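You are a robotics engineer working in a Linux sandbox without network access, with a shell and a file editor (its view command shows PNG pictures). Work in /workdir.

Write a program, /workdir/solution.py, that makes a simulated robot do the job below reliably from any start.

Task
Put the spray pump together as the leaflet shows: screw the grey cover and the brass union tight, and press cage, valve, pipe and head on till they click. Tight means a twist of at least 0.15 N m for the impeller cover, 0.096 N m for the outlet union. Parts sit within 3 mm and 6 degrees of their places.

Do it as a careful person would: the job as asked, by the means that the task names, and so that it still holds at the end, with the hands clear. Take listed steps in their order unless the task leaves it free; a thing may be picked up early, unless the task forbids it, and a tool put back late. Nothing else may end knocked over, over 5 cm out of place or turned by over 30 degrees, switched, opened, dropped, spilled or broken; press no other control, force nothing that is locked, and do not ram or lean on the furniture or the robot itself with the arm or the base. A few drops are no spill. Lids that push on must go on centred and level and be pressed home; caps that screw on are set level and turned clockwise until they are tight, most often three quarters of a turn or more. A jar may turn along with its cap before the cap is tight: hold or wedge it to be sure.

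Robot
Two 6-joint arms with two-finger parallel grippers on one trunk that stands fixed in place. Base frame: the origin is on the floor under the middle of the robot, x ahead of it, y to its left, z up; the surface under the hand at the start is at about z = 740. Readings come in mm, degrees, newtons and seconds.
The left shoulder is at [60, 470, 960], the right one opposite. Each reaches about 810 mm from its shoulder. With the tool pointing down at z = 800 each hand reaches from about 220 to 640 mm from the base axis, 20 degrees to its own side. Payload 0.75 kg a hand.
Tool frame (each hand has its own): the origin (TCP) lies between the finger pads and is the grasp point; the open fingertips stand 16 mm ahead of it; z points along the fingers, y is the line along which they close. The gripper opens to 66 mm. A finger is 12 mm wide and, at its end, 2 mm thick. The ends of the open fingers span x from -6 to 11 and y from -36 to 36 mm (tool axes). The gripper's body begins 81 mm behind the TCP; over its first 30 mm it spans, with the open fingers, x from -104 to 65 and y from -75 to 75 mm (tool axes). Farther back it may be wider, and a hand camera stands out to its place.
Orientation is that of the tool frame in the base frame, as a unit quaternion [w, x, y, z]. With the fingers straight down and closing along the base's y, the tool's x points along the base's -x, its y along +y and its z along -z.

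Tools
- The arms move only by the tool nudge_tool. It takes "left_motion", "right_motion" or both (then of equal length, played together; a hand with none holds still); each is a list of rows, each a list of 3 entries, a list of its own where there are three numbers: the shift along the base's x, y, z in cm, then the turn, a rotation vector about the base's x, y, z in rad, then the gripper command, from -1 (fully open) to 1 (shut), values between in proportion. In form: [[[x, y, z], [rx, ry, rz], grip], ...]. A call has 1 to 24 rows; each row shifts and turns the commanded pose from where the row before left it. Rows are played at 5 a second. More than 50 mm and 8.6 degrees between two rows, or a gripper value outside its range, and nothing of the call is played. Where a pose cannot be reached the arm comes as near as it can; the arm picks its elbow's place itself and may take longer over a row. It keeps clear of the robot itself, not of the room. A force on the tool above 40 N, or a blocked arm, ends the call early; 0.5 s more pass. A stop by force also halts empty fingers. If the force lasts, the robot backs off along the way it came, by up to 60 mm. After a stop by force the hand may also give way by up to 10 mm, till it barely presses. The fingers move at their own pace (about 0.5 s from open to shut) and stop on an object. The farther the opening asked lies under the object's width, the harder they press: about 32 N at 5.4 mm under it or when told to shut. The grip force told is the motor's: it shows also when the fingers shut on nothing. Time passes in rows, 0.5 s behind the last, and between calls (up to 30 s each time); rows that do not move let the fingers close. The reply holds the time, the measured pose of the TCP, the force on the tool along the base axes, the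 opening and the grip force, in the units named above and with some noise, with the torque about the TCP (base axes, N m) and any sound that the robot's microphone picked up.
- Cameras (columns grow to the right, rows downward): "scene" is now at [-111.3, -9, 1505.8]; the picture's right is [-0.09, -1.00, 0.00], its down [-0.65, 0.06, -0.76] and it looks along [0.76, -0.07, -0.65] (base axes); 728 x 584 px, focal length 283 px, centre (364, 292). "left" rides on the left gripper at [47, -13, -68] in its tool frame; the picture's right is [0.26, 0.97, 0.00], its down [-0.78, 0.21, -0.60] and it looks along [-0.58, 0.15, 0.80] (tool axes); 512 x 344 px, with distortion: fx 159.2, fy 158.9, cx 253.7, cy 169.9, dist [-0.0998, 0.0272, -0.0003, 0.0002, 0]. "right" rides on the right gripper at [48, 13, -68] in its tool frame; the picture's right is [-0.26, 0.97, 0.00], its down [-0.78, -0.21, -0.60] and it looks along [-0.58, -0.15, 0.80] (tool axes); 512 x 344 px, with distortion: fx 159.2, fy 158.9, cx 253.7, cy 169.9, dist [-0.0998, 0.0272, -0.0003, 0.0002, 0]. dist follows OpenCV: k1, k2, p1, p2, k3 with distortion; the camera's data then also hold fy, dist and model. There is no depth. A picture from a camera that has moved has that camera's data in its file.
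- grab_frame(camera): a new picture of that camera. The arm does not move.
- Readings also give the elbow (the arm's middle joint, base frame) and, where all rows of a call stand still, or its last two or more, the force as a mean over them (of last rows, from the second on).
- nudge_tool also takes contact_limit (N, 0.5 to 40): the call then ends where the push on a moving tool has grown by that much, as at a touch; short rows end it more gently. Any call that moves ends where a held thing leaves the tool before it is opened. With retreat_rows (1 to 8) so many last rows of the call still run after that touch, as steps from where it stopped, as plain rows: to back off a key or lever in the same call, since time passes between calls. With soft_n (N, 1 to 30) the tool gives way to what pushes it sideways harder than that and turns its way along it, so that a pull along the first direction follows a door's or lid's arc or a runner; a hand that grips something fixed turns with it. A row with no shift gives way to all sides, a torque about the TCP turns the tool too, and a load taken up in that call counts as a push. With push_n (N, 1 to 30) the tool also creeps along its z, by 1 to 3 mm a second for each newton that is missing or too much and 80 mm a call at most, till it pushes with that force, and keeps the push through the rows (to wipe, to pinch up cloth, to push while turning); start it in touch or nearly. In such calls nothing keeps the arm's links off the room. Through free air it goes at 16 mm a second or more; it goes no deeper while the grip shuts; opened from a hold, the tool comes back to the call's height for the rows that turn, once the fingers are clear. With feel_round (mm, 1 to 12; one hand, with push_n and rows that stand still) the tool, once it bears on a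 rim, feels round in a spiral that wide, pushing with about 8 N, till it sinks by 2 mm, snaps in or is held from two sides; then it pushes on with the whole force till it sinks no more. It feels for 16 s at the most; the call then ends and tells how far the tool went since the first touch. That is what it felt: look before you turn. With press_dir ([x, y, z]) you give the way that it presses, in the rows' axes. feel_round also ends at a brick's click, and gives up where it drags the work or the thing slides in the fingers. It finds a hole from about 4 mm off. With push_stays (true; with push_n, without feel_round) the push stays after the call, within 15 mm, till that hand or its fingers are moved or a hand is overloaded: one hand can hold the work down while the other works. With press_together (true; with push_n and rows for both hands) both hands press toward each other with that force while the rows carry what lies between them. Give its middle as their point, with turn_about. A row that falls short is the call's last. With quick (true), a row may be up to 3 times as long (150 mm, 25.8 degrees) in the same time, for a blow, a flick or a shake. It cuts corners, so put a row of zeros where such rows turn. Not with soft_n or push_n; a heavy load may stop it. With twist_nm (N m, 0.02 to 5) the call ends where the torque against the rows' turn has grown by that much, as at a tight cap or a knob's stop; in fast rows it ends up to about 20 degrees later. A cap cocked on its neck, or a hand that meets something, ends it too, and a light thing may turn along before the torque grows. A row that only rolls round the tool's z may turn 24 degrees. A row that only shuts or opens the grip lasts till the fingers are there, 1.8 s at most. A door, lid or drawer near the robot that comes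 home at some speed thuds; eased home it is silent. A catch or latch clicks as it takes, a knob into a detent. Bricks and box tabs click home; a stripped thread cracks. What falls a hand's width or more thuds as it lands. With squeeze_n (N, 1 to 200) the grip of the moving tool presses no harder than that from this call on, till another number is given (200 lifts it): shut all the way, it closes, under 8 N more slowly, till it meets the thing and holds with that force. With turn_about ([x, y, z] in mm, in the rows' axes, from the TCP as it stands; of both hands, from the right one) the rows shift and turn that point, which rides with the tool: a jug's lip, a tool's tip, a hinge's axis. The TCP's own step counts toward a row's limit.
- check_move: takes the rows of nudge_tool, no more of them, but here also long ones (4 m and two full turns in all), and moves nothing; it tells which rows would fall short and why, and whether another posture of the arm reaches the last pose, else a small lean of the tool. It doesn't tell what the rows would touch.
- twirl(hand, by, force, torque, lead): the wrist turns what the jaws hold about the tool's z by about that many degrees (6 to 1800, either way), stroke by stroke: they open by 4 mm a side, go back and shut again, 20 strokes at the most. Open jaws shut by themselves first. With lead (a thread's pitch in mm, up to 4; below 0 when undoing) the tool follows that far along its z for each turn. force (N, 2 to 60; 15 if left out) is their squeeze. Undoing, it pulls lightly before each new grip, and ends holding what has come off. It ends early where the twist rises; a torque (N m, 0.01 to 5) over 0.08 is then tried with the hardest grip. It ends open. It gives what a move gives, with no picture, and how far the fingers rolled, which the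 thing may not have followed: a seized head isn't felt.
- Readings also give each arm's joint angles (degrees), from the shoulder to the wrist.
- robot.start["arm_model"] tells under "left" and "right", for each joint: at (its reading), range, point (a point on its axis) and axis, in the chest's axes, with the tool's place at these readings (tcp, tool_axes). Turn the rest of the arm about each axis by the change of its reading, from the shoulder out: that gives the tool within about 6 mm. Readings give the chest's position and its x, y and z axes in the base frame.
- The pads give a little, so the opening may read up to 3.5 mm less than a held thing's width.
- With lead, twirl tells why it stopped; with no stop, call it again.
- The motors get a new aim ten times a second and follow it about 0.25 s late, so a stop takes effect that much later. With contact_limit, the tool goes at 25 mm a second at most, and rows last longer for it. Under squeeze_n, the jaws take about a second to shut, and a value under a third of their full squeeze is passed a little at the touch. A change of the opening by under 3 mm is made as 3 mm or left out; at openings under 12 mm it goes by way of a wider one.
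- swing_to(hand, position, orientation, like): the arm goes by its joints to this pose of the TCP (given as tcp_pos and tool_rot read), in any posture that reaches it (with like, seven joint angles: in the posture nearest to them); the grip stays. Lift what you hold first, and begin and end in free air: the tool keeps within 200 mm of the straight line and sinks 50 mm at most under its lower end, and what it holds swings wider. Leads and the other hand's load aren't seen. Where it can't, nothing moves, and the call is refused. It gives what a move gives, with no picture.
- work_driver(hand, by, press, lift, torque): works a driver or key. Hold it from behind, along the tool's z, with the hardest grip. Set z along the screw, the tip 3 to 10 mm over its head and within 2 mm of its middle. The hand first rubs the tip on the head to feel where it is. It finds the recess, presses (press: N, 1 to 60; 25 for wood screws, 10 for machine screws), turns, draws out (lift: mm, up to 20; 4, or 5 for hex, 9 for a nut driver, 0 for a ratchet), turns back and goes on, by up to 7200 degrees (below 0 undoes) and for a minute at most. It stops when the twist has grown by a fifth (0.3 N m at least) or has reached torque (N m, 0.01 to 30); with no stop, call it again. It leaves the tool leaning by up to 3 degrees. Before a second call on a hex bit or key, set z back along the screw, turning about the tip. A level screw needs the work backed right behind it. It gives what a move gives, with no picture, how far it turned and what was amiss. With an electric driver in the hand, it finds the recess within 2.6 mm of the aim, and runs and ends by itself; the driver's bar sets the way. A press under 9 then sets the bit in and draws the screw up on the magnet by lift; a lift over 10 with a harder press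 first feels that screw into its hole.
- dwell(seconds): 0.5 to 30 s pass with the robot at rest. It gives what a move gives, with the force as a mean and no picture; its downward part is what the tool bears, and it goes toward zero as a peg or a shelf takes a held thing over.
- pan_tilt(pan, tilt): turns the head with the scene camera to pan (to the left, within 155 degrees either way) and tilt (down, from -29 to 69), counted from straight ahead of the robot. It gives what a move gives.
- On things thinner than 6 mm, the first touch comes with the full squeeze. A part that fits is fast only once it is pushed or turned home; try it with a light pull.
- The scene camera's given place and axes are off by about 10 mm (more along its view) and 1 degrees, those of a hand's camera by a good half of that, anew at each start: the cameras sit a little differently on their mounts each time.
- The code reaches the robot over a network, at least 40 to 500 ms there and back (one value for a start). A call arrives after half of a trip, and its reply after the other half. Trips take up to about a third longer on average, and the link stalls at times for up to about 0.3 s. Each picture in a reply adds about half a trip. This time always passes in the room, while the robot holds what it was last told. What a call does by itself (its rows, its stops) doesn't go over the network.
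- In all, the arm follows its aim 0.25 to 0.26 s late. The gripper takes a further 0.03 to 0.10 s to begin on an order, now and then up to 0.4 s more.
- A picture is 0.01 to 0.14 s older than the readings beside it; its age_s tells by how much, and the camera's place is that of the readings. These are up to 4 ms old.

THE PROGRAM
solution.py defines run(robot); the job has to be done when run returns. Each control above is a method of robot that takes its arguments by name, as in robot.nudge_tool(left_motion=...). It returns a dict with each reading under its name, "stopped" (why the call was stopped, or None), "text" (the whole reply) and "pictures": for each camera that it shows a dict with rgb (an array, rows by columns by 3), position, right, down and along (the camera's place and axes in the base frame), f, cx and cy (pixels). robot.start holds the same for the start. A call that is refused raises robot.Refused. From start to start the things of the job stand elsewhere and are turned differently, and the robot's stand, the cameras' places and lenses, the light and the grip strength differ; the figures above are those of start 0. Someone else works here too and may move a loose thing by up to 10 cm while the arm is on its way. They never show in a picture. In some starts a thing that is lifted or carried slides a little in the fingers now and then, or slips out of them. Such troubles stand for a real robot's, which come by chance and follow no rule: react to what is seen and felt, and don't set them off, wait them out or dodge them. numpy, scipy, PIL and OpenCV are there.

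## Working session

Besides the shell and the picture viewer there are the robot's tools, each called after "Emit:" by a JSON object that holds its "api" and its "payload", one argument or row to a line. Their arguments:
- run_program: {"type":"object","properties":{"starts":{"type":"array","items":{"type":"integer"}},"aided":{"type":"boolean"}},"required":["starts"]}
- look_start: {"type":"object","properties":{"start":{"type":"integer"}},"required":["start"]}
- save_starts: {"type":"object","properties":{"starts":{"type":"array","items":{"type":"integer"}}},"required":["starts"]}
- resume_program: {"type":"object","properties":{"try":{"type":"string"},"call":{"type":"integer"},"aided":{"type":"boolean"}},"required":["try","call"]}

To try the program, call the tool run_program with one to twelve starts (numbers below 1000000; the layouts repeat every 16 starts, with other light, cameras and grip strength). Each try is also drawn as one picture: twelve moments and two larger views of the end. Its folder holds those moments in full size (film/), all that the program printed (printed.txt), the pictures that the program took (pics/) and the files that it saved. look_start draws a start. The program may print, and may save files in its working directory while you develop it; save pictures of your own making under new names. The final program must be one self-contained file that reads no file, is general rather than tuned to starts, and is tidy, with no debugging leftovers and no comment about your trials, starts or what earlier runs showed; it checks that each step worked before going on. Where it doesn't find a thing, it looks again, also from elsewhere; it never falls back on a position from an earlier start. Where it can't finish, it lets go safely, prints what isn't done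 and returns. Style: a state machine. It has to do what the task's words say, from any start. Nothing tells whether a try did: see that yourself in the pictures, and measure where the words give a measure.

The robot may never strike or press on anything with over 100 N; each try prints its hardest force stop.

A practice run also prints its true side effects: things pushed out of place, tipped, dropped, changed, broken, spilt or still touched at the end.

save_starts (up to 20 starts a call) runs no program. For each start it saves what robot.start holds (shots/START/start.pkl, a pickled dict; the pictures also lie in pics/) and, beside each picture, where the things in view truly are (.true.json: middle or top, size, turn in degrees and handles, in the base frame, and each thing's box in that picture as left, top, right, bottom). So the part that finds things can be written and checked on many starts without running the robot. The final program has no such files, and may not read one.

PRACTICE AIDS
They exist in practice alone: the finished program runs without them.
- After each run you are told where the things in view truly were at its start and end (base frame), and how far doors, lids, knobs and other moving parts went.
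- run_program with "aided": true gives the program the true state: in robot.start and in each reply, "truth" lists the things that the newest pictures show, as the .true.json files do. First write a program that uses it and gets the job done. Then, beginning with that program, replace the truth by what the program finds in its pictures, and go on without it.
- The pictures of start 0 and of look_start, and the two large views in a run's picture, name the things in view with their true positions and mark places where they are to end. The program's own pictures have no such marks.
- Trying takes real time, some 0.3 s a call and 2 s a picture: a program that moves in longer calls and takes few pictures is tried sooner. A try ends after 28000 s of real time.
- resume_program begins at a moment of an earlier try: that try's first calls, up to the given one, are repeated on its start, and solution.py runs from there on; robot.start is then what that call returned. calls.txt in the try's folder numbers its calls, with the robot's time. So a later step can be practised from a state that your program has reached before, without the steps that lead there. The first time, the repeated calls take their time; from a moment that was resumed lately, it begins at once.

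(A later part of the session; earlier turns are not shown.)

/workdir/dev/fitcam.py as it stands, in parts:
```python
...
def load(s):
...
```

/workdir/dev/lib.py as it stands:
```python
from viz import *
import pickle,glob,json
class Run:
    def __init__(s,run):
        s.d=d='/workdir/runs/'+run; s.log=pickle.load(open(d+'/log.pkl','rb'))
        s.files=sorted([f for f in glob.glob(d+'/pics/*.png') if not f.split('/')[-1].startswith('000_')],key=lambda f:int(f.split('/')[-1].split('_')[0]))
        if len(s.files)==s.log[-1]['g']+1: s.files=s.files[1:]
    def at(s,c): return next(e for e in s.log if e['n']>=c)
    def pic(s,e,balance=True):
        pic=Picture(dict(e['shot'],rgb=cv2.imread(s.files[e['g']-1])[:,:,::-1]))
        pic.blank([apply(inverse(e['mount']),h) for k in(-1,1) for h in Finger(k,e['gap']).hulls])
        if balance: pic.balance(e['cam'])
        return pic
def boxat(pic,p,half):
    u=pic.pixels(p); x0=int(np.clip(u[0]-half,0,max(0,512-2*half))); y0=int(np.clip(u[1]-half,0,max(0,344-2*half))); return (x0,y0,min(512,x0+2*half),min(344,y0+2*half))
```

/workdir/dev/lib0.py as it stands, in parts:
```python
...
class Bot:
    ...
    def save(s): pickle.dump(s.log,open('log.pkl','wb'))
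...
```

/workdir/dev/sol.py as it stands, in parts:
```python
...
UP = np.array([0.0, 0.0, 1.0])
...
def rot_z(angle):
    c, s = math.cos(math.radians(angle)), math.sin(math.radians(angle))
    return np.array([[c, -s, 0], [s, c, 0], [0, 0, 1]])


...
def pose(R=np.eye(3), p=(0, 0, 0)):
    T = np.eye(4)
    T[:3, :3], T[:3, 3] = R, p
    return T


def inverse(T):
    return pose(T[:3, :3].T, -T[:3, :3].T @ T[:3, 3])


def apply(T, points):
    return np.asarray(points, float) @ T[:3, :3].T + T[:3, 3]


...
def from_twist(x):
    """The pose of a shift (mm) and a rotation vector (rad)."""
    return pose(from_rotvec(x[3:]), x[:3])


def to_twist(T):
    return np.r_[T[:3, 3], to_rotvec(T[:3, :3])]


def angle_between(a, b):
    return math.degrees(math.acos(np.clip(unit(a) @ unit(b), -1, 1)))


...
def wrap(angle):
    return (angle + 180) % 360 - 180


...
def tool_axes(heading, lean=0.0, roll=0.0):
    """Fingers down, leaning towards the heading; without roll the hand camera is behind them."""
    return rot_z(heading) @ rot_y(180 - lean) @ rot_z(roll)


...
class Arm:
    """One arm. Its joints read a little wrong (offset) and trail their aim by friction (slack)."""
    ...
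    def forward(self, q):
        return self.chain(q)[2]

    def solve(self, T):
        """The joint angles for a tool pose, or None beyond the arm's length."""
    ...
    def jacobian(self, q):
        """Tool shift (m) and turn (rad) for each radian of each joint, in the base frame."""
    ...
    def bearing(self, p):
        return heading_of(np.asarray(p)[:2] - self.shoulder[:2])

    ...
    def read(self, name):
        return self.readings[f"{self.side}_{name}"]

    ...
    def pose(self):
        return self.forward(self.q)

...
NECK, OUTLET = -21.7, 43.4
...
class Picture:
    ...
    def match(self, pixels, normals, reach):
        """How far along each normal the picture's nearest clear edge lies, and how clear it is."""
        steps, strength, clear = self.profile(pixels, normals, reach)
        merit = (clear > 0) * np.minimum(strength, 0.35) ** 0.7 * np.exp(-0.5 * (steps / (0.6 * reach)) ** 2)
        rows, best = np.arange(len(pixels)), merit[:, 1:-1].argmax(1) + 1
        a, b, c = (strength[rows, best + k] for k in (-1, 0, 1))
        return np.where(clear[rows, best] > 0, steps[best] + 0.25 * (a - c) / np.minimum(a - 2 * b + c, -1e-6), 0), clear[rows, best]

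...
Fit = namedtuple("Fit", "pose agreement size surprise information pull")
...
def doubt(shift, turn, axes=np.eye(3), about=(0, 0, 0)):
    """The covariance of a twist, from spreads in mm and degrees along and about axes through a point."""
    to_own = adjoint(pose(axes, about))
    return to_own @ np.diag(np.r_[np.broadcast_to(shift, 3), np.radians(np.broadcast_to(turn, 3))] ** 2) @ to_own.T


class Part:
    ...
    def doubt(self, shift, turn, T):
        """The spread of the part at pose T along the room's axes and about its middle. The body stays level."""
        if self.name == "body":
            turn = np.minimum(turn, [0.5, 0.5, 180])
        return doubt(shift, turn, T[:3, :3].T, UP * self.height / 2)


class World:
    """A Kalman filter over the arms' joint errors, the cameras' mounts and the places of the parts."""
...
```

Emit:
{"api": "save_starts", "payload": {
  "starts": [101,111,100,109,112,113,114,115,116,118,102,103,104,105,106,107,108,110,63,45]
}}

```text
shots/101: start.pkl, pics/000_scene.true.json, pics/000_right.true.json, pics/000_left.true.json
shots/111: start.pkl, pics/000_scene.true.json, pics/000_right.true.json, pics/000_left.true.json
shots/100: start.pkl, pics/000_scene.true.json, pics/000_right.true.json, pics/000_left.true.json
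shots/109: start.pkl, pics/000_scene.true.json, pics/000_right.true.json, pics/000_left.true.json
shots/112: start.pkl, pics/000_scene.true.json, pics/000_right.true.json, pics/000_left.true.json
shots/113: start.pkl, pics/000_scene.true.json, pics/000_right.true.json, pics/000_left.true.json
shots/114: start.pkl, pics/000_scene.true.json, pics/000_right.true.json, pics/000_left.true.json
shots/115: start.pkl, pics/000_scene.true.json, pics/000_right.true.json, pics/000_left.true.json
shots/116: start.pkl, pics/000_scene.true.json, pics/000_right.true.json, pics/000_left.true.json
shots/118: start.pkl, pics/000_scene.true.json, pics/000_right.true.json, pics/000_left.true.json
shots/102: start.pkl, pics/000_scene.true.json, pics/000_right.true.json, pics/000_left.true.json
shots/103: start.pkl, pics/000_scene.true.json, pics/000_right.true.json, pics/000_left.true.json
shots/104: start.pkl, pics/000_scene.true.json, pics/000_right.true.json, pics/000_left.true.json
shots/105: start.pkl, pics/000_scene.true.json, pics/000_right.true.json, pics/000_left.true.json
shots/106: start.pkl, pics/000_scene.true.json, pics/000_right.true.json, pics/000_left.true.json
shots/107: start.pkl, pics/000_scene.true.json, pics/000_right.true.json, pics/000_left.true.json
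shots/108: start.pkl, pics/000_scene.true.json, pics/000_right.true.json, pics/000_left.true.json
shots/110: start.pkl, pics/000_scene.true.json, pics/000_right.true.json, pics/000_left.true.json
shots/63: start.pkl, pics/000_scene.true.json, pics/000_right.true.json, pics/000_left.true.json
shots/45: start.pkl, pics/000_scene.true.json, pics/000_right.true.json, pics/000_left.true.json
```

```bash
cd /workdir/dev && cat > t.py <<'E'
from lib import *
import types,os
for s in sorted(os.listdir('/workdir/shots'),key=int):
    st=pickle.load(open('/workdir/shots/%s/start.pkl'%s,'rb')); o=[]
    for side in('left','right'):
        a=Arm(types.SimpleNamespace(start=st),side,dict(st)); sh=st['pictures'][side]
        C=pose(Rotation.from_matrix(np.c_[sh['right'],sh['down'],sh['along']]).as_matrix(),sh['position'])
        w,x,y,z=st[side+'_tool_rot']; T=pose(Rotation.from_quat([x,y,z,w]).as_matrix(),st[side+'_tcp_pos'])
        d=to_twist(inverse(a.told_mount)@inverse(T)@C); o+=[d[:3],np.degrees(d[3:]),sh['f']]
    print(s,*o)
E
python3 t.py; grep -h "" ../runs/066_start101/calls.txt | head -3
```

```text
0 [ 0.5  0.2 -0. ] [ 0.  -0.1 -0. ] 159.2 [ 0.6 -0.3  0.1] [-0. -0. -0.] 159.2
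1 [-0.   0.1 -0.1] [ 0.2 -0.   0.1] 159.2 [-0.8  0.2  0.5] [ 0.1 -0.   0. ] 159.2
2 [-0.3 -0.2 -0.2] [ 0.1 -0.  -0.1] 159.2 [-1.2 -0.   0.2] [ 0.1 -0.   0.1] 159.2
3 [0.6 0.3 0.3] [-0.   0.1 -0. ] 159.2 [ 0.5 -0.2  0.4] [0. 0. 0.] 159.2
4 [ 0.  -0.2 -0.4] [-0.  -0.1 -0.1] 159.2 [-0.6 -0.4  0.1] [-0.1  0.1  0. ] 159.2
5 [-0.   0.2  0.2] [ 0. -0. -0.] 159.2 [0.1 0.2 0.5] [-0.  -0.1 -0. ] 159.2
6 [-0.2  0.3  0.1] [-0.   0.1 -0. ] 159.2 [-0.5  0.2  0.8] [0.  0.1 0. ] 159.2
7 [0.5 0.6 0.1] [ 0. -0.  0.] 159.2 [ 0.5 -0.1  0.3] [ 0.  -0.1  0. ] 159.2
8 [0.2 0.4 0.4] [ 0.  -0.  -0.2] 159.2 [0.4 0.1 0.7] [ 0.   0.  -0.1] 159.2
9 [-0.   0.1 -0.2] [ 0.1 -0.  -0. ] 159.2 [-0.9 -0.1  0.2] [-0.  -0.   0.1] 159.2
10 [ 0.8 -0.2 -0.5] [-0. -0. -0.] 159.2 [ 0.2 -0.2  0.2] [ 0.1 -0.   0.1] 159.2
11 [-0.2  0.  -0.3] [ 0.1 -0.1 -0. ] 159.2 [-0.8 -0.6 -0.1] [0.1 0.  0.1] 159.2
12 [ 0.7  0.1 -0.2] [-0.   0.1 -0.1] 159.2 [ 0.4 -0.7  0.2] [-0.   0.1  0. ] 159.2
13 [ 0.3 -0.3 -0.2] [ 0.1 -0.1 -0.1] 159.2 [-0.1 -0.3  0. ] [ 0.1 -0.2 -0.1] 159.2
14 [-0.1  0.   0.1] [-0.1 -0.1 -0.1] 159.2 [-0.3 -0.1  0.7] [-0.1 -0.   0. ] 159.2
15 [ 0.6  0.1 -0.1] [0.1 0.  0.1] 159.2 [ 0.6 -0.6 -0.1] [ 0.1 -0.1  0.1] 159.2
45 [-0.3 -0.1 -0.4] [ 0.1 -0.1  0.1] 159.2 [-0.5 -0.3  0.1] [ 0.1 -0.1  0.1] 159.2
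63 [0.8 0.3 0. ] [ 0.  -0.  -0.1] 159.2 [ 0.1 -0.4 -0.2] [-0.1 -0.  -0. ] 159.2
100 [ 0.8  0.2 -0.1] [ 0.  -0.1  0. ] 159.2 [ 0.8 -0.1  0. ] [ 0.1 -0.1  0. ] 159.2
101 [ 0.4 -0.3 -0.5] [ 0.2 -0.  -0.1] 159.2 [-0.  -1.  11.4] [ 0. -0. -0.] 159.2
102 [ 0.8 -0.1  0.6] [ 0.  -0.1 -0. ] 159.2 [ 0.3 -0.5  0.2] [0.1 0.  0.1] 159.2
103 [0.  0.3 0.3] [ 0.1  0.1 -0. ] 159.2 [0.3 0.  0.6] [0.2 0.1 0.1] 159.2
104 [0.2 0.3 0.1] [-0.1 -0.1  0.1] 159.2 [0.6 0.1 0.4] [ 0.1 -0.1  0.1] 159.2
105 [-0.4 -0.1 -0. ] [ 0.  -0.  -0.1] 159.2 [-0.3  0.5  0.7] [ 0.1 -0.1  0. ] 159.2
106 [ 0.  -0.4 -0.6] [-0.  0.  0.] 159.2 [-0.4 -0.8  0.1] [-0.1  0.   0.1] 159.2
107 [ 0.1 -0.3 -0.4] [ 0.1 -0.  -0.1] 159.2 [-0.  -0.6  0.1] [ 0.  -0.1  0.1] 159.2
108 [ 0.8 -0.1 -0.3] [-0.  -0.1 -0.1] 159.2 [ 0.1 -0.4  0.2] [0.  0.1 0. ] 159.2
109 [ 0.8  0.2 -0.1] [ 0.1 -0.  -0. ] 159.2 [ 0.7 -0.1  0.5] [ 0.1 -0.1 -0.1] 159.2
110 [-0.1  0.1 -0. ] [-0. -0. -0.] 159.2 [-0.2  0.3  0.8] [0. 0. 0.] 159.2
111 [ 0.2 -0.3 -0.4] [ 0.  -0.1 -0.1] 159.2 [-0.7 -0.9  0.3] [ 0.  -0.1  0. ] 159.2
112 [ 0.  -0.1 -0.3] [ 0.  -0.  -0.1] 159.2 [-0.5 -0.4 -0. ] [ 0.1 -0.   0.1] 159.2
113 [ 0.3 -0.4 -0.6] [0.1 0.1 0.1] 159.2 [-0.4 -0.6  0.1] [0.1 0.1 0. ] 159.2
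114 [-0.8  0.4 -0.1] [ 0.  -0.1  0.1] 159.2 [-0.3  0.5  0.7] [ 0.1 -0.   0.1] 159.2
115 [-0.  -0.4 -0.5] [-0.  -0.1  0.1] 159.2 [-0.8 -0.5  0.2] [ 0.1 -0.1  0.1] 159.2
116 [ 0.5 -0.  -0.3] [ 0.1  0.1 -0.1] 159.2 [-0.3 -1.  -0. ] [ 0.1  0.1 -0. ] 159.2
118 [-0.4  0.5  0. ] [ 0.1  0.  -0.1] 159.2 [-0.2  0.1  0.6] [-0.  0.  0.] 159.2
1 0.9 s swing_to
2 4.6 s nudge_tool
3 5.8 s nudge_tool
```

```bash
cd /workdir; cd dev && cat > t.py <<'E'
from lib import *
from scipy.optimize import least_squares
import types
O={**pickle.load(open('calobs_101.pkl','rb')),**pickle.load(open('calobs_111.pkl','rb'))}
st=pickle.load(open('/workdir/shots/0/start.pkl','rb')); X=[]
for (s,side),(B,obs) in O.items():
    if (s,side)==('101','right'): continue
    a=Arm(types.SimpleNamespace(start=st),side,dict(st)); good=[(e,Fit(*f)) for e,f in obs if f[1]>.45]
    def res(x):
        r=[]
        for e,f in good:
            M=inverse(a.forward(e['q']+x[:6])@e['mount']@from_twist(x[6:12]))@B
            d=to_twist(inverse(f.pose)@M); C=np.linalg.inv(f.information+1e-6*np.eye(6))+doubt(1.0,.2)
            r.append(np.linalg.cholesky(np.linalg.inv(C)).T@d)
        return np.r_[np.concatenate(r),x[:6]/[2,1.5,2,4,3,4],x[6:9]/[.7,.7,2],x[9:12]/np.radians(.4)]
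    r=least_squares(res,np.zeros(12)); x=r.x; sd=np.sqrt(np.diag(np.linalg.inv(r.jac.T@r.jac)))
    errs=[]
    for p in ([330,-a.sign*100,990],[400,-a.sign*300,850],[560,-a.sign*200,800],[305,22,830]):
        q=a.solve(pose(tool_axes(a.bearing(p)),p))
        if q is None: q=a.solve(pose(tool_axes(a.bearing(p),20),p))
        errs.append(a.forward(q+x[:6])[:3,3]-a.forward(q)[:3,3])
    print(s,side[0],x[:6],'m',x[6:9],*errs); X.append(np.r_[x[:6],np.concatenate(errs)])
X=np.array(X); print('sd',sd[:6]); print(np.sqrt((X**2).mean(0))); np.set_printoptions(precision=2); print(np.corrcoef(X[:,:6].T)); np.save('offs.npy',X[:,:6])
E
python3 t.py
```

```text
101 l [-0.5 -0.2  0.5  2.2 -0.2 -1. ] m [0.2 0.1 0.4] [ 2.4  3.4 -0.9] [-0.5  3.7 -0.7] [ 0.3  2.9 -0.5] [ 1.7  2.7 -0.6]
100 l [-0.5  0.3 -0.4  0.7 -0.6  2. ] m [-0.7 -0.4 -4. ] [ 1.3 -3.9 -0.2] [ 3.4 -3.  -0.2] [ 1.8 -3.6 -0.9] [ 0.1 -4.3 -0.7]
100 r [ 0.6 -0.4  0.7 -1.2 -1.   5.2] m [ 0.8 -0.1 -0.1] [-0.2  0.9 -0.3] [-0.5  0.6 -0.2] [0.2 2.4 0.6] [-1.2  1.8  0.4]
112 l [-0.9  0.2 -0.2  2.5 -0.5  1.7] m [ 0.6 -0.  -2.9] [ 2.4 -1.8 -0.2] [ 2.9 -1.  -0.3] [ 1.5 -2.2 -0.7] [ 0.7 -2.7 -0.6]
112 r [ 0.8 -0.   0.1 -1.7 -1.   0.4] m [ 0.2 -0.1 -1. ] [ 1.2  2.8 -0.3] [ 2.1  1.9 -0.3] [ 1.4  3.6 -0.3] [-0.7  3.6 -0.3]
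114 l [ 0.8  0.1 -0.5 -2.5  0.8  4.3] m [ 0.1 -0.1 -2.6] [-2.3 -0.5  2.2] [-0.5 -1.5  1.7] [-0.7  0.1  2. ] [-0.7 -0.1  1.9]
114 r [-0.  -1.1  1.5  1.2 -1.9  2.7] m [ 0.5 -0.3 -2.5] [-2.9  2.4  0.9] [-2.3  2.1  1. ] [0.4 4.2 3.2] [-2.4  3.1  2.9]
116 l [-0.4  0.3 -0.5  0.7 -0.5  2.5] m [-0.4  0.2 -3.3] [ 1.5 -3.9  0.5] [ 3.7 -3.   0.3] [ 2.2 -3.5 -0.1] [ 0.4 -4.4  0. ]
116 r [ 0.6 -0.6  0.8 -1.4 -1.2  5.7] m [ 1.1 -0.3 -0.6] [0.2 0.6 0.4] [-0.2  0.3  0.5] [0.8 2.2 1.6] [-0.6  1.9  1.5]
111 l [ 0.5 -2.   3.1 -2.4 -3.3 -2.5] m [ 1.1 -0.  -3.1] [-4.9 -1.1 -0.2] [-6.1 -0.7  0.3] [-0.1 -3.7  4.2] [-3.6 -0.3  3. ]
111 r [ 1.9  0.3 -0.4 -4.8 -0.7  3.6] m [ 0.1  0.1 -2.1] [4.  3.  0.2] [ 5.   1.8 -0.1] [ 2.3  4.3 -0.6] [-0.   4.8 -0.5]
109 l [-2.2 -0.   0.2  5.1 -1.8 -0.3] m [-0.2 -0.1 -2.4] [ 3.6 -4.6 -0.1] [ 4.6 -3.1 -0.2] [ 2.8 -6.9 -0.1] [-0.3 -6.6 -0.1]
109 r [ 1.   0.5 -0.8 -3.2  1.   0.7] m [-0.1  0.7 -0.7] [ 2.7 -1.9  0.4] [ 2.  -1.8  0.2] [-0.2 -1.4 -0.6] [ 1.  -1.1 -0.5]
113 l [ 0.4 -0.  -0.2 -1.4 -0.3  1.4] m [ 0.6  0.2 -3.6] [-0.3 -2.4  1.5] [ 1.6 -2.2  1.2] [ 1.5 -1.7  1.5] [ 0.3 -2.4  1.4]
113 r [-2.1  0.5 -1.5  4.5  3.3  1.2] m [-0.2  0.  -1. ] [-2.2 -4.3  4.8] [-1.2 -1.4  3.7] [-1.9 -6.9  3.5] [ 2.  -6.2  3.7]
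115 l [-0.5 -0.6  0.9  0.7 -1.9 -0.2] m [ 0.6 -0.1 -3.8] [ 0.  -3.4  0.3] [ 0.9 -2.4  0.4] [ 2.  -4.6  1.6] [-0.9 -3.9  1.2]
115 r [ 0.6 -0.1  0.3 -1.4 -1.  -1.6] m [ 1.  -0.3 -2.6] [ 1.3  1.4 -0.8] [ 1.2  0.5 -0.6] [ 1.3  1.8 -0.5] [ 0.1  2.1 -0.5]
118 l [ 1.6 -0.3 -0.3 -3.5  2.5  3. ] m [0.5 0.2 0.8] [-4.4  6.3  4.1] [-5.4  3.   3.3] [-4.   6.2  4.6] [-0.9  6.8  4.2]
118 r [-0.8 -1.   1.3  3.2 -1.9 -0.8] m [ 0.2 -0.3 -1.6] [-3.4  3.9  1.4] [-1.4  3.4  1.3] [1.4 4.3 3.5] [-1.8  3.9  3.2]
sd [0.1 0.2 0.2 0.1 0.2 0.4]
[1.1 0.6 1.  2.7 1.6 2.7 2.6 3.1 1.7 3.  2.2 1.3 1.7 3.9 2.2 1.4 3.8 1.9]
[[ 1.   -0.08  0.08 -0.97  0.04  0.35]
 [-0.08  1.   -0.96  0.03  0.66  0.29]
 [ 0.08 -0.96  1.   -0.03 -0.81 -0.34]
 [-0.97  0.03 -0.03  1.   -0.06 -0.32]
 [ 0.04  0.66 -0.81 -0.06  1.    0.3 ]
 [ 0.35  0.29 -0.34 -0.32  0.3   1.  ]]
```

```bash
cd /workdir/dev && cat > t.py <<'E'
from lib import *
import types
st=pickle.load(open('/workdir/shots/0/start.pkl','rb')); X=np.load('offs.npy'); a=Arm(types.SimpleNamespace(start=st),'right',dict(st))
def prior(wide,sig,p):
    q=a.solve(pose(tool_axes(a.bearing(p)),p)); J=a.jacobian(q)[:3]*math.radians(1000); C=np.diag(np.array(wide,float)**2)
    return C-C@J.T@np.linalg.solve(J@C@J.T+sig**2*np.eye(3),J@C)
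def rate(C):
    m=np.einsum('ni,ij,nj->n',X,np.linalg.inv(C),X); return '%.2f mah mean %.1f max %.1f'%(m.mean()+np.linalg.slogdet(C)[1],np.sqrt(m.mean()),np.sqrt(m.max())),np.sqrt(np.diag(C))
print('old',*rate(np.diag(World.STEADY_ERROR**2)))
for p in ([330,-100,990],[400,-400,950],[450,-250,850],[500,-200,820]):
  for wide in ([3]*6,[2,2,2,4,3,3],[3,2,2,4,4,3]):
    for sig in (3,4.5): print(p,wide,sig,*rate(prior(wide,sig,np.array(p,float))))
E
python3 t.py
```

```text
old 12.20 mah mean 3.3 max 6.1 [0.7 0.7 0.7 1.5 1.3 3. ]
[330, -100, 990] [3, 3, 3, 3, 3, 3] 3 5.30 mah mean 2.1 max 3.4 [1.2 1.2 1.8 2.8 2.2 3. ]
[330, -100, 990] [3, 3, 3, 3, 3, 3] 4.5 6.50 mah mean 1.8 max 2.7 [1.3 1.3 1.8 2.8 2.3 3. ]
[330, -100, 990] [2, 2, 2, 4, 3, 3] 3 4.99 mah mean 2.1 max 3.4 [1.3 0.9 1.4 3.  1.8 3. ]
[330, -100, 990] [2, 2, 2, 4, 3, 3] 4.5 6.14 mah mean 1.8 max 2.6 [1.3 1.  1.4 3.1 1.9 3. ]
[330, -100, 990] [3, 2, 2, 4, 4, 3] 3 5.16 mah mean 2.0 max 3.3 [1.5 1.  1.5 3.5 2.  3. ]
[330, -100, 990] [3, 2, 2, 4, 4, 3] 4.5 6.34 mah mean 1.7 max 2.5 [1.6 1.1 1.5 3.5 2.1 3. ]
[400, -400, 950] [3, 3, 3, 3, 3, 3] 3 6.49 mah mean 2.2 max 3.3 [1.5 1.3 1.6 2.7 2.3 3. ]
[400, -400, 950] [3, 3, 3, 3, 3, 3] 4.5 7.43 mah mean 1.8 max 2.6 [1.5 1.4 1.6 2.7 2.4 3. ]
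[400, -400, 950] [2, 2, 2, 4, 3, 3] 3 6.08 mah mean 2.2 max 3.5 [1.5 1.1 1.3 2.8 1.9 3. ]
[400, -400, 950] [2, 2, 2, 4, 3, 3] 4.5 6.97 mah mean 1.8 max 2.9 [1.5 1.1 1.3 2.8 2.  3. ]
[400, -400, 950] [3, 2, 2, 4, 4, 3] 3 6.36 mah mean 2.1 max 3.4 [1.8 1.1 1.4 3.3 2.1 3. ]
[400, -400, 950] [3, 2, 2, 4, 4, 3] 4.5 7.28 mah mean 1.7 max 2.8 [1.8 1.2 1.4 3.3 2.3 3. ]
[450, -250, 850] [3, 3, 3, 3, 3, 3] 3 4.94 mah mean 2.0 max 3.2 [1.1 1.  1.7 2.8 2.4 3. ]
[450, -250, 850] [3, 3, 3, 3, 3, 3] 4.5 6.33 mah mean 1.7 max 2.5 [1.2 1.1 1.7 2.8 2.4 3. ]
[450, -250, 850] [2, 2, 2, 4, 3, 3] 3 4.74 mah mean 2.0 max 3.1 [1.2 0.9 1.4 3.2 2.  3. ]
[450, -250, 850] [2, 2, 2, 4, 3, 3] 4.5 6.09 mah mean 1.7 max 2.6 [1.3 0.9 1.4 3.2 2.1 3. ]
[450, -250, 850] [3, 2, 2, 4, 4, 3] 3 4.91 mah mean 1.9 max 3.0 [1.4 0.9 1.5 3.6 2.2 3. ]
[450, -250, 850] [3, 2, 2, 4, 4, 3] 4.5 6.29 mah mean 1.6 max 2.5 [1.4 1.  1.5 3.6 2.3 3. ]
[500, -200, 820] [3, 3, 3, 3, 3, 3] 3 4.85 mah mean 2.0 max 3.3 [1.  1.  1.8 2.8 2.3 3. ]
[500, -200, 820] [3, 3, 3, 3, 3, 3] 4.5 6.09 mah mean 1.8 max 2.6 [1.1 1.1 1.9 2.8 2.3 3. ]
[500, -200, 820] [2, 2, 2, 4, 3, 3] 3 4.65 mah mean 2.0 max 3.3 [1.2 0.8 1.4 3.3 1.9 3. ]
[500, -200, 820] [2, 2, 2, 4, 3, 3] 4.5 5.85 mah mean 1.8 max 2.6 [1.2 0.9 1.5 3.3 2.  3. ]
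[500, -200, 820] [3, 2, 2, 4, 4, 3] 3 4.77 mah mean 2.0 max 3.2 [1.3 0.9 1.6 3.6 2.1 3. ]
[500, -200, 820] [3, 2, 2, 4, 4, 3] 4.5 6.00 mah mean 1.7 max 2.5 [1.3 0.9 1.6 3.6 2.2 3. ]
```

View /workdir/runs/064_start109/film.png

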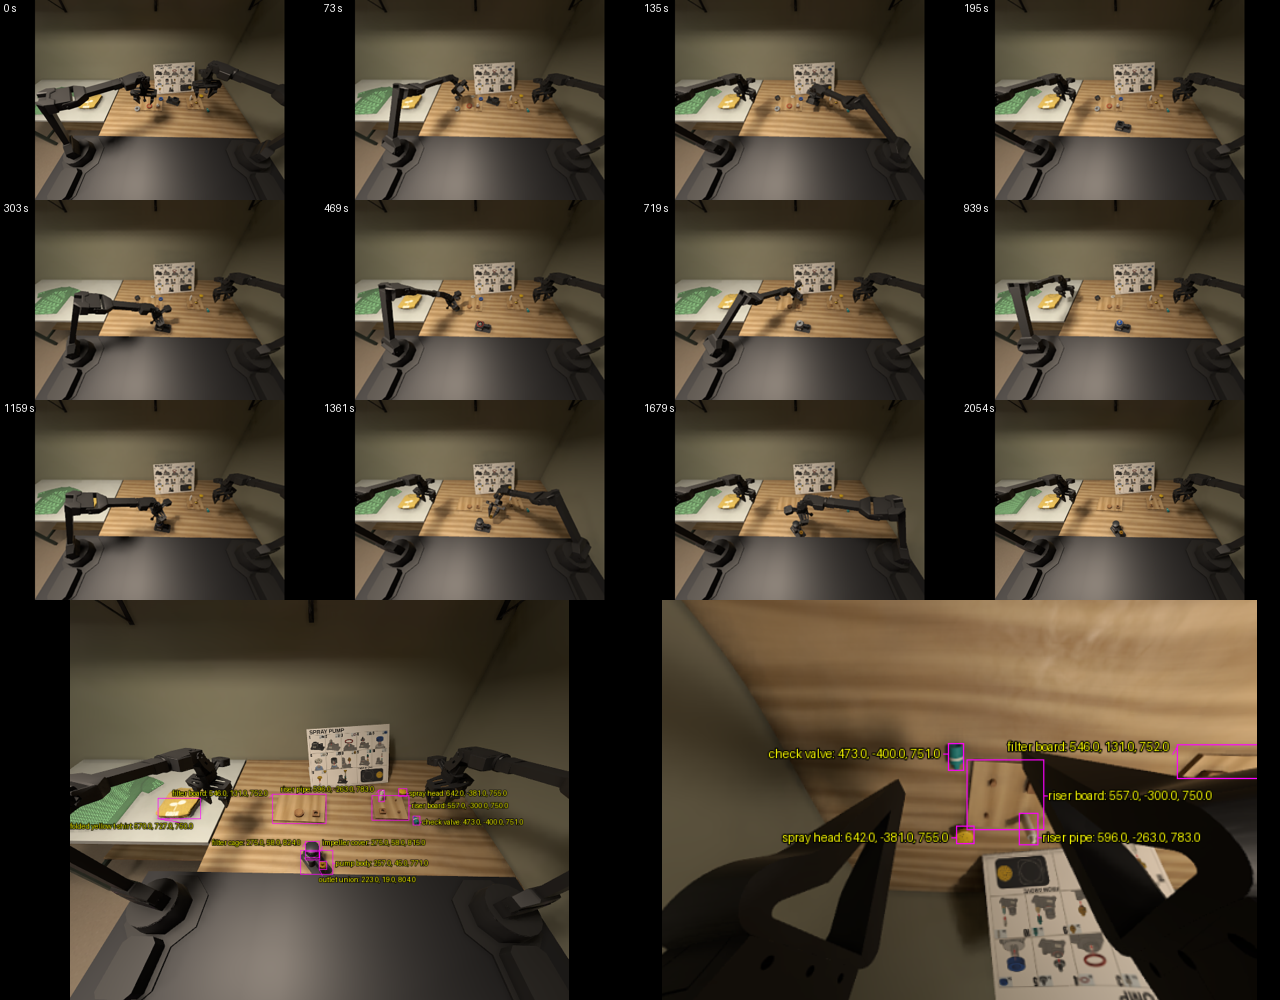

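```bash
cd /workdir && awk '{print $4}' runs/064_start109/calls.txt | sed -n '640,1018p' | uniq -c | awk '{printf "%s%s ",substr($2,1,1),$1}'; echo; sed -n '640p;700p;760p;820p;880p;940p;1000p' runs/064_start109/calls.txt; grep -n "ASSESS\|TROUBLE\|SCREW\|tighten" runs/065_start109/log.txt | cut -c1-130 | tail -32
```

```text
n12 g1 n1 g1 n2 g1 n1 g1 n1 g1 n2 g1 n1 g1 n1 g1 n2 g1 n9 g1 n1 g1 n1 g1 n1 g1 n10 g1 n1 g1 n1 g1 n1 g1 n1 g1 n1 g1 n1 g1 n15 g1 n1 g1 n1 g1 n1 g1 n2 g1 n4 g1 n6 g1 n5 g1 n5 g1 n1 g1 n1 g1 n1 g1 n2 g1 n11 g1 n4 g1 n4 g1 n12 g1 n4 g1 n9 g1 n1 g1 n4 g1 n13 g1 n5 g1 n4 g1 n9 s1 n14 g1 n1 g1 n1 g1 n1 g1 n2 g1 n2 g1 n1 g1 n2 g1 n1 g1 n1 g1 n1 g1 n1 g1 n3 g1 n1 g1 n2 g1 n1 g1 n1 g1 n1 g1 n3 g1 n1 g1 n2 g1 n1 g1 n1 g1 n1 g1 n1 g1 n1 g1 n2 g1 n1 g1 n2 g1 n1 g1 n1 g1 n1 g1 n1 g1 n1 g1 n2 g1 n2 g1 n1 g1 n1 g1 n1 g1 n1 g1 n2 g1 n1 g1 n2 g1 n1 g1 n2 g1 n1 g1 n2 g1 n1 g1 n2 g1 n1 g1 n2 g1 n1 g1 n1 g1 n1 g1 n2 g1 n1 g1 n2 g1 n1 g1 n2 g1 n2 g1 n2 
640 1187.7 s nudge_tool
700 1301.9 s grab_frame
760 1410.7 s nudge_tool
820 1531.7 s grab_frame
880 1670.8 s nudge_tool
940 1847.0 s nudge_tool
1000 2006.7 s grab_frame
26:[75] ASSESS body est[301.   2. 772.]/0/-104 true[297.   4. 771.]/0/-103
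31:[81] ASSESS impeller est[506.  50. 774.]/0/-94 true[503.  54. 774.]/0/178
42:[174] ASSESS impeller est[-0.3  0.5 16.2]/1 true[ 0.9  0.7 16. ]/0
47:[178] ASSESS seal est[511. 132. 759.]/1/162 true[505. 133. 763.]/0/178
61:[232] ASSESS seal est[ 0.3  1.4 54.5]/1 true[ 0.9  0.7 52.2]/0
66:[237] ASSESS cover est[477. 246. 769.]/18/127 true[472. 246. 767.]/17/-72
77:[277] ASSESS cover est[ 0.1  0.9 61.2]/3 true[-0.5  0.8 61. ]/0
78:[277] SCREW cover t=516 cpu=43
88:[372]   tighten 0.44 q5 -25
90:[379] ASSESS cover est[-0.   1.4 56.9]/2 true[-0.2  0.9 55. ]/0
95:[383] ASSESS blue ring est[612.  25. 754.]/1/-178 true[602.  27. 756.]/0/92
116:[514] ASSESS blue ring est[ 0.4  0.7 69. ]/1 true[ 0.8  0.9 68. ]/0
122:[533] ASSESS white ring est[643. 110. 753.]/21/1 true[638. 111. 753.]/21/-2
133:[603] ASSESS white ring est[ 0.7  0.9 81.5]/4 true[ 0.8 -0.1 82. ]/0
138:[608] ASSESS cage est[611. 265. 760.]/2/-151 true[605. 268. 761.]/14/63
154:[686] ASSESS cage est[ 0.4  0.2 67.7]/1 true[ 0.1 -0.1 68. ]/0
161:[697] ASSESS union est[ 522. -322.  759.]/89/4 true[ 521. -317.  762.]/90/4
173:[735] ASSESS union est[ 390. -210.  752.]/92/90 true[ 389. -206.  753.]/90/91
184:[801] ASSESS union est[-0.2 -0.5 52.2]/2 true[-0.5  0.1 53. ]/0
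185:[801] SCREW union t=1454 cpu=85
197:[887]   tighten 0.39 q5 36
199:[894] ASSESS union est[ 0.3  1.3 48.2]/5 true[ 0.7  0.5 47. ]/0
204:[899] ASSESS valve est[ 475. -404.  748.]/89/2 true[ 473. -400.  751.]/90/3
211:[917] TROUBLE set_down the right arm was stopped (stopped in row 3 (right hand): the held thing left the tool; the commanded p
216:[927] ASSESS valve est[ 413. -154.  748.]/90/94 true[ 409. -152.  751.]/90/96
226:[960] ASSESS valve est[ 392. -209.  746.]/92/-29 true[ 388. -208.  751.]/90/-29
237:[994] ASSESS valve est[ 397. -217.  759.]/3/-159 true[ 396. -213.  760.]/0/-160
251:[1043] ASSESS valve est[ 1.1  0.7 68.7]/3 true[ 0.7  0.5 70. ]/4
256:[1047] ASSESS pipe est[ 600. -268.  784.]/0/59 true[ 599. -262.  783.]/0/177
272:[1109] ASSESS pipe est[-0.6 -0.7 97. ]/1 true[-0.   0.7 97. ]/0
277:[1114] ASSESS head est[ 642. -385.  758.]/1/-105 true[ 642. -381.  755.]/0/-106
291:[1177] ASSESS head est[ -1.4  -2.1 154.2]/1 true[ -1.   -1.3 154. ]/1
```

```bash
cd /workdir && cat dev/drift.py; cat > dev/drift2.py <<'E'
from lib import *
import re,os
for d in sorted(glob.glob('/workdir/runs/05[36]_*')+glob.glob('/workdir/runs/065_*')):
    if not os.path.exists(d+'/log.pkl'): continue
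    L=open(d+'/log.txt').read().split('\n'); log=pickle.load(open(d+'/log.pkl','rb')); o=[]
    for i,l in enumerate(L):
        m=re.match(r'\[(\d+)\] SCREW (\w+)',l)
        if not m: continue
        a=int(m[1]); b=next((int(re.match(r'\[(\d+)',k)[1]) for k in L[i+1:] if re.match(r'\[\d+\] (ASSESS|RECOVER)',k)),a); x=NECK if m[2]=='cover' else OUTLET
        T=[t for e in log if a<=e['n']<=b for t in e['truth'] or [] if t['name']=='pump body']
        if not T: continue
        P=[np.array(t['centre'][:2])+rot_z(t['yaw'])[:2,0]*x for t in T]
        o.append('%s %s yaw%+d'%(m[2],(P[-1]-P[0]).round().astype(int),wrap(T[-1]['yaw']-T[0]['yaw'])))
    print(d[-12:],*o,sep=' | ')
E
cd dev && python3 drift2.py
```

```text
import re,glob,sys,pickle,numpy as np
for d in sorted(sum([glob.glob('runs/%s_*'%r) for r in sys.argv[1:]],[])):
    L=pickle.load(open(d+'/log.pkl','rb')); B=[(e['n'],np.array(t['centre'][:2]),t['yaw']) for e in L for t in e['truth'] or [] if t['name']=='pump body']
    st=[(int(m[1]),m[2],m[3]) for m in re.finditer(r'\[(\d+)\] ([A-Z_]+) (\w+)',open(d+'/log.txt').read())]; out=[]
    for (n0,s,p),(n1,_,_) in zip(st,st[1:]):
        if p=='body': continue
        a=[b for b in B if b[0]<=n0]; b=[b for b in B if n0<b[0]<=n1+(3 if s=='INSERT' else 0)]
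        if a and b:
            dd=np.linalg.norm(b[-1][1]-a[-1][1]); dy=(b[-1][2]-a[-1][2]+180)%360-180
            if (dd>9 or abs(dy)>14) and s!='LOCATE': out.append('%s %s %.0f/%.0f'%(s[:3],p[:4],dd,dy))
    if out: print(d[5:],'; '.join(out))
/053_start33 | cover [ 6 -5] yaw+9 | union [-11  -5] yaw-9 | union [ 0 -4] yaw-5 | union [1 1] yaw-1
/053_start39 | cover [-1  0] yaw+2 | union [ 2 -2] yaw-2
/053_start40 | cover [ 2 -6] yaw+1 | union [30 10] yaw+13
/053_start45 | cover [ 1 -3] yaw+1
/053_start48 | cover [0 2] yaw+3 | union [-2 -3] yaw-1
/053_start49 | cover [-2 -1] yaw-1 | union [ 0 -8] yaw-16
/053_start51 | cover [-4  2] yaw-3 | union [ 3 -7] yaw-11
/053_start54 | cover [ 3 -1] yaw+4 | union [ 0 -5] yaw-8
/053_start58 | cover [-2  2] yaw-4 | union [19 -1] yaw+1
/053_start61 | cover [ 3 -2] yaw-2 | union [-6 -5] yaw-6
/053_start62 | cover [ 1 -3] yaw+5 | union [-3 -1] yaw-3
/053_start63 | cover [-1  0] yaw+0 | union [ 0 -5] yaw-9
/056_start45 | cover [-3  1] yaw-6 | union [-3 -6] yaw-11
/056_start63 | cover [ 0 -3] yaw-1 | union [-1 -2] yaw-8
/056_start64 | cover [-7  3] yaw+0 | union [-4 -9] yaw-12
/056_start65 | cover [  7 -11] yaw+2 | union [-1 -1] yaw-3
/056_start67 | cover [ 4 -4] yaw+1 | union [10  4] yaw-1
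/056_start70 | cover [-3  0] yaw+1 | union [10 -2] yaw-5
/056_start74 | cover [ 3 -2] yaw+4 | union [ 5 -4] yaw-5
/056_start77 | cover [-1  0] yaw+0 | union [-2 -5] yaw-8
/056_start78 | cover [-3  0] yaw+0 | union [0 0] yaw+0
/056_start79 | cover [ 4 -5] yaw+1 | union [-1  0] yaw-3
/056_start82 | cover [-1 -3] yaw+4 | union [-1 -2] yaw-4
/056_start84 | cover [ 4 -5] yaw+4 | union [11  0] yaw+5
065_start100 | cover [ 3 -3] yaw+7 | union [5 1] yaw+1
065_start101 | cover [ 0 -3] yaw+3 | union [-31 -41] yaw-31
065_start109 | cover [ 4 -2] yaw-2 | union [-3 -1] yaw-3
065_start111
```

```bash
cd /workdir/dev && cat > t.py <<'E'
from lib import *
import re
for run in sys.argv[1:]:
    d='/workdir/runs/'+run; L=open(d+'/log.txt').read().split('\n'); log=pickle.load(open(d+'/log.pkl','rb')); TR=pickle.load(open(d+'/trace.pkl','rb'))
    i=next(i for i,l in enumerate(L) if 'SCREW union' in l); a=int(re.match(r'\[(\d+)',L[i])[1]); b=next(int(re.match(r'\[(\d+)',k)[1]) for k in L[i+1:] if 'ASSESS' in k)
    ev=[]
    for e in log:
        t=[t for t in e['truth'] or [] if t['name']=='pump body']
        if a<=e['n']<=b and t: ev.append((e['n'],'PIC true %s %d est %s'%((np.array(t[0]['centre'][:2])+rot_z(t[0]['yaw'])[:2,0]*OUTLET).round(),t[0]['yaw'],apply(e['parts']['body'],[OUTLET,0,0])[:2].round())))
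    for t in TR:
        w=t['who'].split('<')[0]
        if a<=t['n']<=b and w in('press','roll','open_to'): ev.append((t['n'],'%s p%s F%s Mz%.2f q5 %.0f tilt %.1f'%(w[:5],t['p1'][:3,3].round(1),t['F'].round(),t['M'][2],t['q1'][5],angle_between(t['p1'][:3,2],-UP))))
    ev.sort(); print(run); last=None
    for k,(n,s) in enumerate(ev[:60]):
        if not(s[:3]=='PIC' and k+1<len(ev) and ev[k+1][1][:3]=='PIC'): print(n,s)
E
python3 t.py 053_start40
```

```text
053_start40
675 PIC true [318. -57.] -86 est [319. -56.]
691 roll p[318.1 -55.6 822.7] F[-1. -1.  2.] Mz-0.05 q5 -159 tilt 0.5
694 PIC true [318. -57.] -86 est [319. -56.]
695 open_ p[317.2 -54.9 822.4] F[-0. -2.  3.] Mz-0.03 q5 -159 tilt 0.3
696 press p[317.5 -55.2 822.4] F[-0.  0.  8.] Mz-0.03 q5 -159 tilt 0.5
697 roll p[317.6 -54.7 822.1] F[2. 2. 5.] Mz0.04 q5 -60 tilt 0.5
698 press p[317.7 -54.7 822.1] F[-3. -2. 12.] Mz0.01 q5 -59 tilt 0.6
699 roll p[318.3 -54.8 821.6] F[-0.  2. 12.] Mz0.04 q5 40 tilt 0.5
700 roll p[318.1 -55.4 820.9] F[-3. -3. 13.] Mz0.06 q5 140 tilt 0.2
701 press p[317.3 -55.9 821.1] F[0. 0. 2.] Mz-0.03 q5 141 tilt 0.6
702 open_ p[317.1 -55.8 821. ] F[-0. -1.  1.] Mz0.00 q5 141 tilt 0.6
703 roll p[317.4 -54.9 820.3] F[1. 2. 1.] Mz-0.06 q5 -159 tilt 0.4
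704 PIC true [317. -57.] -86 est [319. -56.]
705 open_ p[317.6 -55.1 820.2] F[0. 2. 1.] Mz-0.02 q5 -159 tilt 0.4
706 press p[317.8 -55.1 820.2] F[ 1.  0. 10.] Mz0.03 q5 -159 tilt 0.4
707 roll p[317.3 -55.9 819.8] F[-2. -2.  7.] Mz0.09 q5 -59 tilt 0.7
708 roll p[316.5 -55.7 819.1] F[-1. -3.  7.] Mz0.08 q5 41 tilt 0.8
709 press p[316.6 -55.8 819.1] F[0. 1. 8.] Mz0.05 q5 41 tilt 0.8
710 roll p[317.  -54.9 818.4] F[ 5.  6. 10.] Mz0.07 q5 140 tilt 0.5
711 press p[321.4 -51.9 819.2] F[ 1. -2. -4.] Mz0.02 q5 141 tilt 1.0
712 open_ p[321.4 -51.2 819.6] F[-2. -1. -2.] Mz-0.03 q5 141 tilt 1.2
713 roll p[325.6 -49.3 822.2] F[-0.  0.  0.] Mz-0.09 q5 -158 tilt 1.9
718 PIC true [334. -50.] -75 est [335. -49.]
719 open_ p[335.1 -47.9 819.1] F[-1. -0.  5.] Mz-0.03 q5 -160 tilt 0.9
720 press p[335.2 -48.  819.2] F[-2. -2.  6.] Mz-0.04 q5 -160 tilt 0.8
721 press p[335.2 -48.1 819.1] F[ 3.  4. 13.] Mz-0.06 q5 -160 tilt 0.7
722 roll p[335.1 -49.4 818.7] F[ 2.  1. 10.] Mz0.06 q5 -60 tilt 0.9
723 roll p[334.9 -49.2 818. ] F[2. 3. 9.] Mz0.04 q5 39 tilt 0.5
724 roll p[334.9 -49.2 817.5] F[ 5.  5. 12.] Mz0.04 q5 139 tilt 0.1
725 press p[336.7 -47.1 817.5] F[-2. -3. -2.] Mz-0.01 q5 139 tilt 0.9
726 open_ p[336.9 -46.7 817.9] F[0. 2. 1.] Mz0.03 q5 140 tilt 1.0
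727 roll p[339.9 -43.4 819.7] F[ 2.  1. -0.] Mz-0.08 q5 -158 tilt 1.9
738 PIC true [343. -49.] -71 est [344. -47.]
743 open_ p[344.1 -46.6 820.8] F[-1.  2.  1.] Mz-0.02 q5 -161 tilt 1.7
744 press p[344.1 -46.8 820.8] F[-1. -1.  5.] Mz-0.01 q5 -161 tilt 1.8
745 press p[344.2 -46.9 820.8] F[ 2.  2. 12.] Mz-0.02 q5 -161 tilt 1.8
746 roll p[343.8 -47.1 819.8] F[1. 1. 8.] Mz0.11 q5 -61 tilt 1.4
747 roll p[343.9 -47.3 818.5] F[1. 2. 8.] Mz0.07 q5 39 tilt 0.9
749 roll p[343.  -47.6 818. ] F[ 0. -0.  8.] Mz-0.03 q5 100 tilt 1.0
750 press p[343.2 -47.8 818. ] F[ 2.  2. 19.] Mz-0.02 q5 100 tilt 1.0
751 roll p[343.2 -47.8 818. ] F[ 2.  4. 19.] Mz0.24 q5 101 tilt 1.0
752 roll p[343.2 -47.8 817.8] F[ 2.  1. 18.] Mz0.36 q5 102 tilt 1.0
753 roll p[343.2 -47.8 817.7] F[ 3.  4. 20.] Mz0.33 q5 102 tilt 1.1
754 press p[346.4 -43.3 819.3] F[-3. -5. -0.] Mz0.10 q5 103 tilt 1.9
755 open_ p[346.9 -42.9 819.3] F[2. 2. 0.] Mz0.06 q5 103 tilt 2.0
760 PIC true [348. -48.] -73 est [348. -46.]
```

```bash
cd /workdir && awk '/LOCATE blue/,/LOCATE cage/' runs/065_start100/log.txt | cut -c1-210 | head -50; awk '/FETCH blue/,/ACCEPT blue/' runs/065_start109/log.txt | cut -c1-210
```

```text
[336] LOCATE blue ring t=583 cpu=41
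[340]   adopt blue ring est[595. 111. 755.]/1/-150 true[590. 111. 756.]/0/174
[340] ASSESS blue ring est[595. 111. 755.]/1/-150 true[590. 111. 756.]/0/174
[340] FETCH blue ring t=593 cpu=42
[340]   hold left slant -30 cost 9 direct 8.5
[358]     ! nudge_tool stopped in row 2 (left hand): the held thing left the tool; the commanded pose is now the measured one stopped in row 2 (left hand): the held thing left the tool; the commanded pose is no
[360]   took gap 39.0 F 6.7 pad[ 0.4 -0.2  6.6] axis[ 27.  -0. -50.] blue 0.59/59/0.7
[362]   adopt blue ring est[586. 117. 758.]/10/169 true[582. 118. 756.]/0/-179
[362] TROUBLE fetch it is not to be seen in the hand
[362] RECOVER blue ring est[586. 116. 758.]/10/169 true[582. 118. 756.]/0/-179
[364]   unseen blue ring blue 0.34/74/0.9
[366] CHECK_BASE blue ring t=637 cpu=44
[369] LOCATE blue ring t=643 cpu=44
[373]   adopt blue ring est[587. 117. 755.]/1/178 true[582. 118. 756.]/0/-179
[373] ASSESS blue ring est[587. 117. 755.]/1/178 true[582. 118. 756.]/0/-179
[373] FETCH blue ring t=652 cpu=45
[373]   hold left slant 20 cost 7 direct 8.5
[390]     ! nudge_tool stopped in row 1 (left hand): the held thing left the tool; the commanded pose is now the measured one stopped in row 1 (left hand): the held thing left the tool; the commanded pose is no
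[391]     ! swing_to stopped (left hand): the held thing left the tool; the commanded pose is now the measured one stopped (left hand): the held thing left the tool; the commanded pose is now the measured one
[392]   took gap 31.0 F 1.5 pad[0.4 0.2 8.7] axis[-20.  -0. -53.] blue 0.49/62/1.0
[393]     ! nudge_tool stopped in row 2 (left hand): the held thing left the tool; the commanded pose is now the measured one stopped in row 2 (left hand): the held thing left the tool; the commanded pose is no
[396]   held gap 37.4 F -2.0 est[581. 119. 777.]/2/92 true[577. 121. 778.]/0/179 pad[-1.5  1.3  7.4] axis[-18.   2. -54.] blue 0.59/60/3.9
[396] INSERT blue ring t=683 cpu=46
[398]   held gap 37.4 F -0.9 est[ -0.7   1.7 124.1]/2 true[ -1.5   2.8 125. ]/2 pad[-2.   1.2  8. ] axis[-16.   1. -55.] blue 0.58/61/1.1 body 0.66/146/0.7 cove 0.64/77/0.6
[424]   held gap 37.4 F 1.6 est[-0.7  1.  88.5]/4 true[-1.5  2.8 92. ]/7 pad[-2.1  1.4  9.2] axis[-13.   4. -55.] blue 0.44/56/1.9 body 0.74/123/0.5 cove 0.69/49/0.6
[433]   touch F [ 1.9 -1.8  5.3] short by [ 1.6 -0.5  4.8]
[435] LOCATE blue ring t=737 cpu=48
[439] ASSESS blue ring est[-0.4 -0.1 69.8]/4 true[-0.5 -0.2 68. ]/0
[439] ACCEPT blue ring t=742 cpu=49
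[439] CHECK_BASE white ring t=742 cpu=49
[439] LOCATE white ring t=742 cpu=49
[457]   adopt white ring est[585. 198. 755.]/1/-161 true[582. 198. 755.]/0/165
[457] ASSESS white ring est[585. 198. 755.]/1/-161 true[582. 198. 755.]/0/165
[457] FETCH white ring t=789 cpu=52
[457]   hold left slant 10 cost 3 direct 7.5
[473]     ! nudge_tool stopped in row 2 (left hand): the held thing left the tool; the commanded pose is now the measured one stopped in row 2 (left hand): the held thing left the tool; the commanded pose is no
[475]   took gap 37.8 F 4.9 pad[ 0.2 -0.5  7.4] axis[-11.  -1. -56.] whit 0.69/65/1.1
[477]   held gap 37.4 F -2.4 est[579. 201. 774.]/1/124 true[575. 202. 775.]/1/167 pad[-0.4 -0.4  7. ] axis[ -9.  -0. -56.] whit 0.80/65/1.6
[477] INSERT white ring t=818 cpu=53
[479]   held gap 37.4 F -0.4 est[ -0.7  -3.9 126.1]/1 true[ -1.5  -3.2 128. ]/2 pad[-0.6 -0.   7.6] axis[ -9.   0. -56.] whit 0.76/65/0.8 body 0.71/138/0.9 cove 0.61/64/0.5
[510]   held gap 37.4 F 0.7 est[-0.2 -0.2 91.3]/5 true[-1.5  0.8 94. ]/4 pad[-0.5  0.2  7.9] axis[ -4.   1. -57.] whit 0.67/56/2.4 body 0.77/124/0.4 cove 0.84/51/0.7
[518] LOCATE white ring t=872 cpu=55
[522] ASSESS white ring est[-0.2  0.  81.4]/2 true[ 0.5 -0.2 82. ]/0
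[522] ACCEPT white ring t=880 cpu=56
[522] CHECK_BASE cage t=880 cpu=56
[522] LOCATE cage t=880 cpu=56
[383] FETCH blue ring t=719 cpu=48
[383]   hold left slant 40 cost 23 direct 8.5
[385]   jump blue ring 3.1/1 est[609.  24. 755.]/1/133 true[602.  27. 756.]/0/92 blue 0.83/77/2.4
[402]     ! nudge_tool stopped in row 2 (left hand): the held thing left the tool; the commanded pose is now the measured one stopped in row 2 (left hand): the held thing left the tool; the commanded pose is no
[404]   took gap 38.5 F 3.9 pad[ 0.1 -0.9  8.5] axis[-37.   0. -44.] blue 0.69/55/1.3
[406]   held gap 38.4 F -2.6 est[602.  30. 768.]/1/76 true[595.  33. 769.]/1/91 pad[ 0.3 -0.8  8.4] axis[-36.   1. -44.] blue 0.64/54/0.5
[406] INSERT blue ring t=755 cpu=51
[408]   held gap 38.4 F 1.0 est[  0.    1.2 131.1]/2 true[  2.8   2.9 131. ]/2 pad[ 0.7 -0.5  7.2] axis[-35.  -0. -45.] blue 0.78/53/2.0 body 0.76/147/0.7 cove 0.74/94/1.0
[426]   jump blue ring 3.1/12 est[ 2.3  1.9 93.8]/12 true[ 1.8  0.9 93. ]/8 blue 0.69/55/2.3
[426]   held gap 38.4 F 1.5 est[ 2.2  1.9 93.8]/12 true[ 1.8  0.9 93. ]/8 pad[ 1.9 -2.3  3.5] axis[-24.   2. -52.] blue 0.69/55/2.3 body 0.72/129/0.8 cove 0.67/61/0.8
[430]   adopt blue ring est[-1.  -2.1 98.1]/37 true[-0.2 -0.1 91. ]/4
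[435]   adopt blue ring est[-1.  1. 91.]/5 true[ 0.8  0.9 92. ]/6
[460]   jump blue ring 5.9/10 est[ 2.7  1.1 94. ]/10 true[ 1.8 -1.1 93. ]/9 blue 0.84/49/2.7
[460]   held gap 38.4 F 1.9 est[ 2.5  1.3 94.2]/10 true[ 1.8 -1.1 93. ]/9 pad[ 1.8 -0.8  7.8] axis[-43.  -0. -38.] blue 0.84/49/2.7 body 0.75/102/0.7 cove 0.68/74/1.2
[465]   jump blue ring 1.3/7 est[ 1.8  0.7 99.9]/6 true[ 0.8 -2.1 98. ]/4 blue 0.79/53/1.3
[482]   jump blue ring 2.5/9 est[ 2.1  0.6 94.1]/8 true[ 1.8  0.9 93. ]/5 blue 0.65/52/1.7
[482]   held gap 38.4 F 0.2 est[ 2.3  0.8 93.9]/8 true[ 1.8  0.9 93. ]/5 pad[-0.5  0.2  4.2] axis[-29.  -1. -49.] blue 0.65/52/1.7 body 0.75/136/1.1 cove 0.69/68/0.7
[498]   held gap 38.7 F 1.3 est[-0.6  0.3 90.7]/5 true[-1.2 -0.1 89. ]/9 pad[-0.3  0.2  3.3] axis[-33.   1. -47.] blue 0.75/52/2.6 body 0.71/134/0.5 cove 0.60/62/0.8
[508]   touch F [-1.5  4.7  6. ] short by [0.1 0.2 2.6]
[510] LOCATE blue ring t=913 cpu=57
[514] ASSESS blue ring est[ 0.4  0.7 69. ]/1 true[ 0.8  0.9 68. ]/0
[514] ACCEPT blue ring t=922 cpu=57
```

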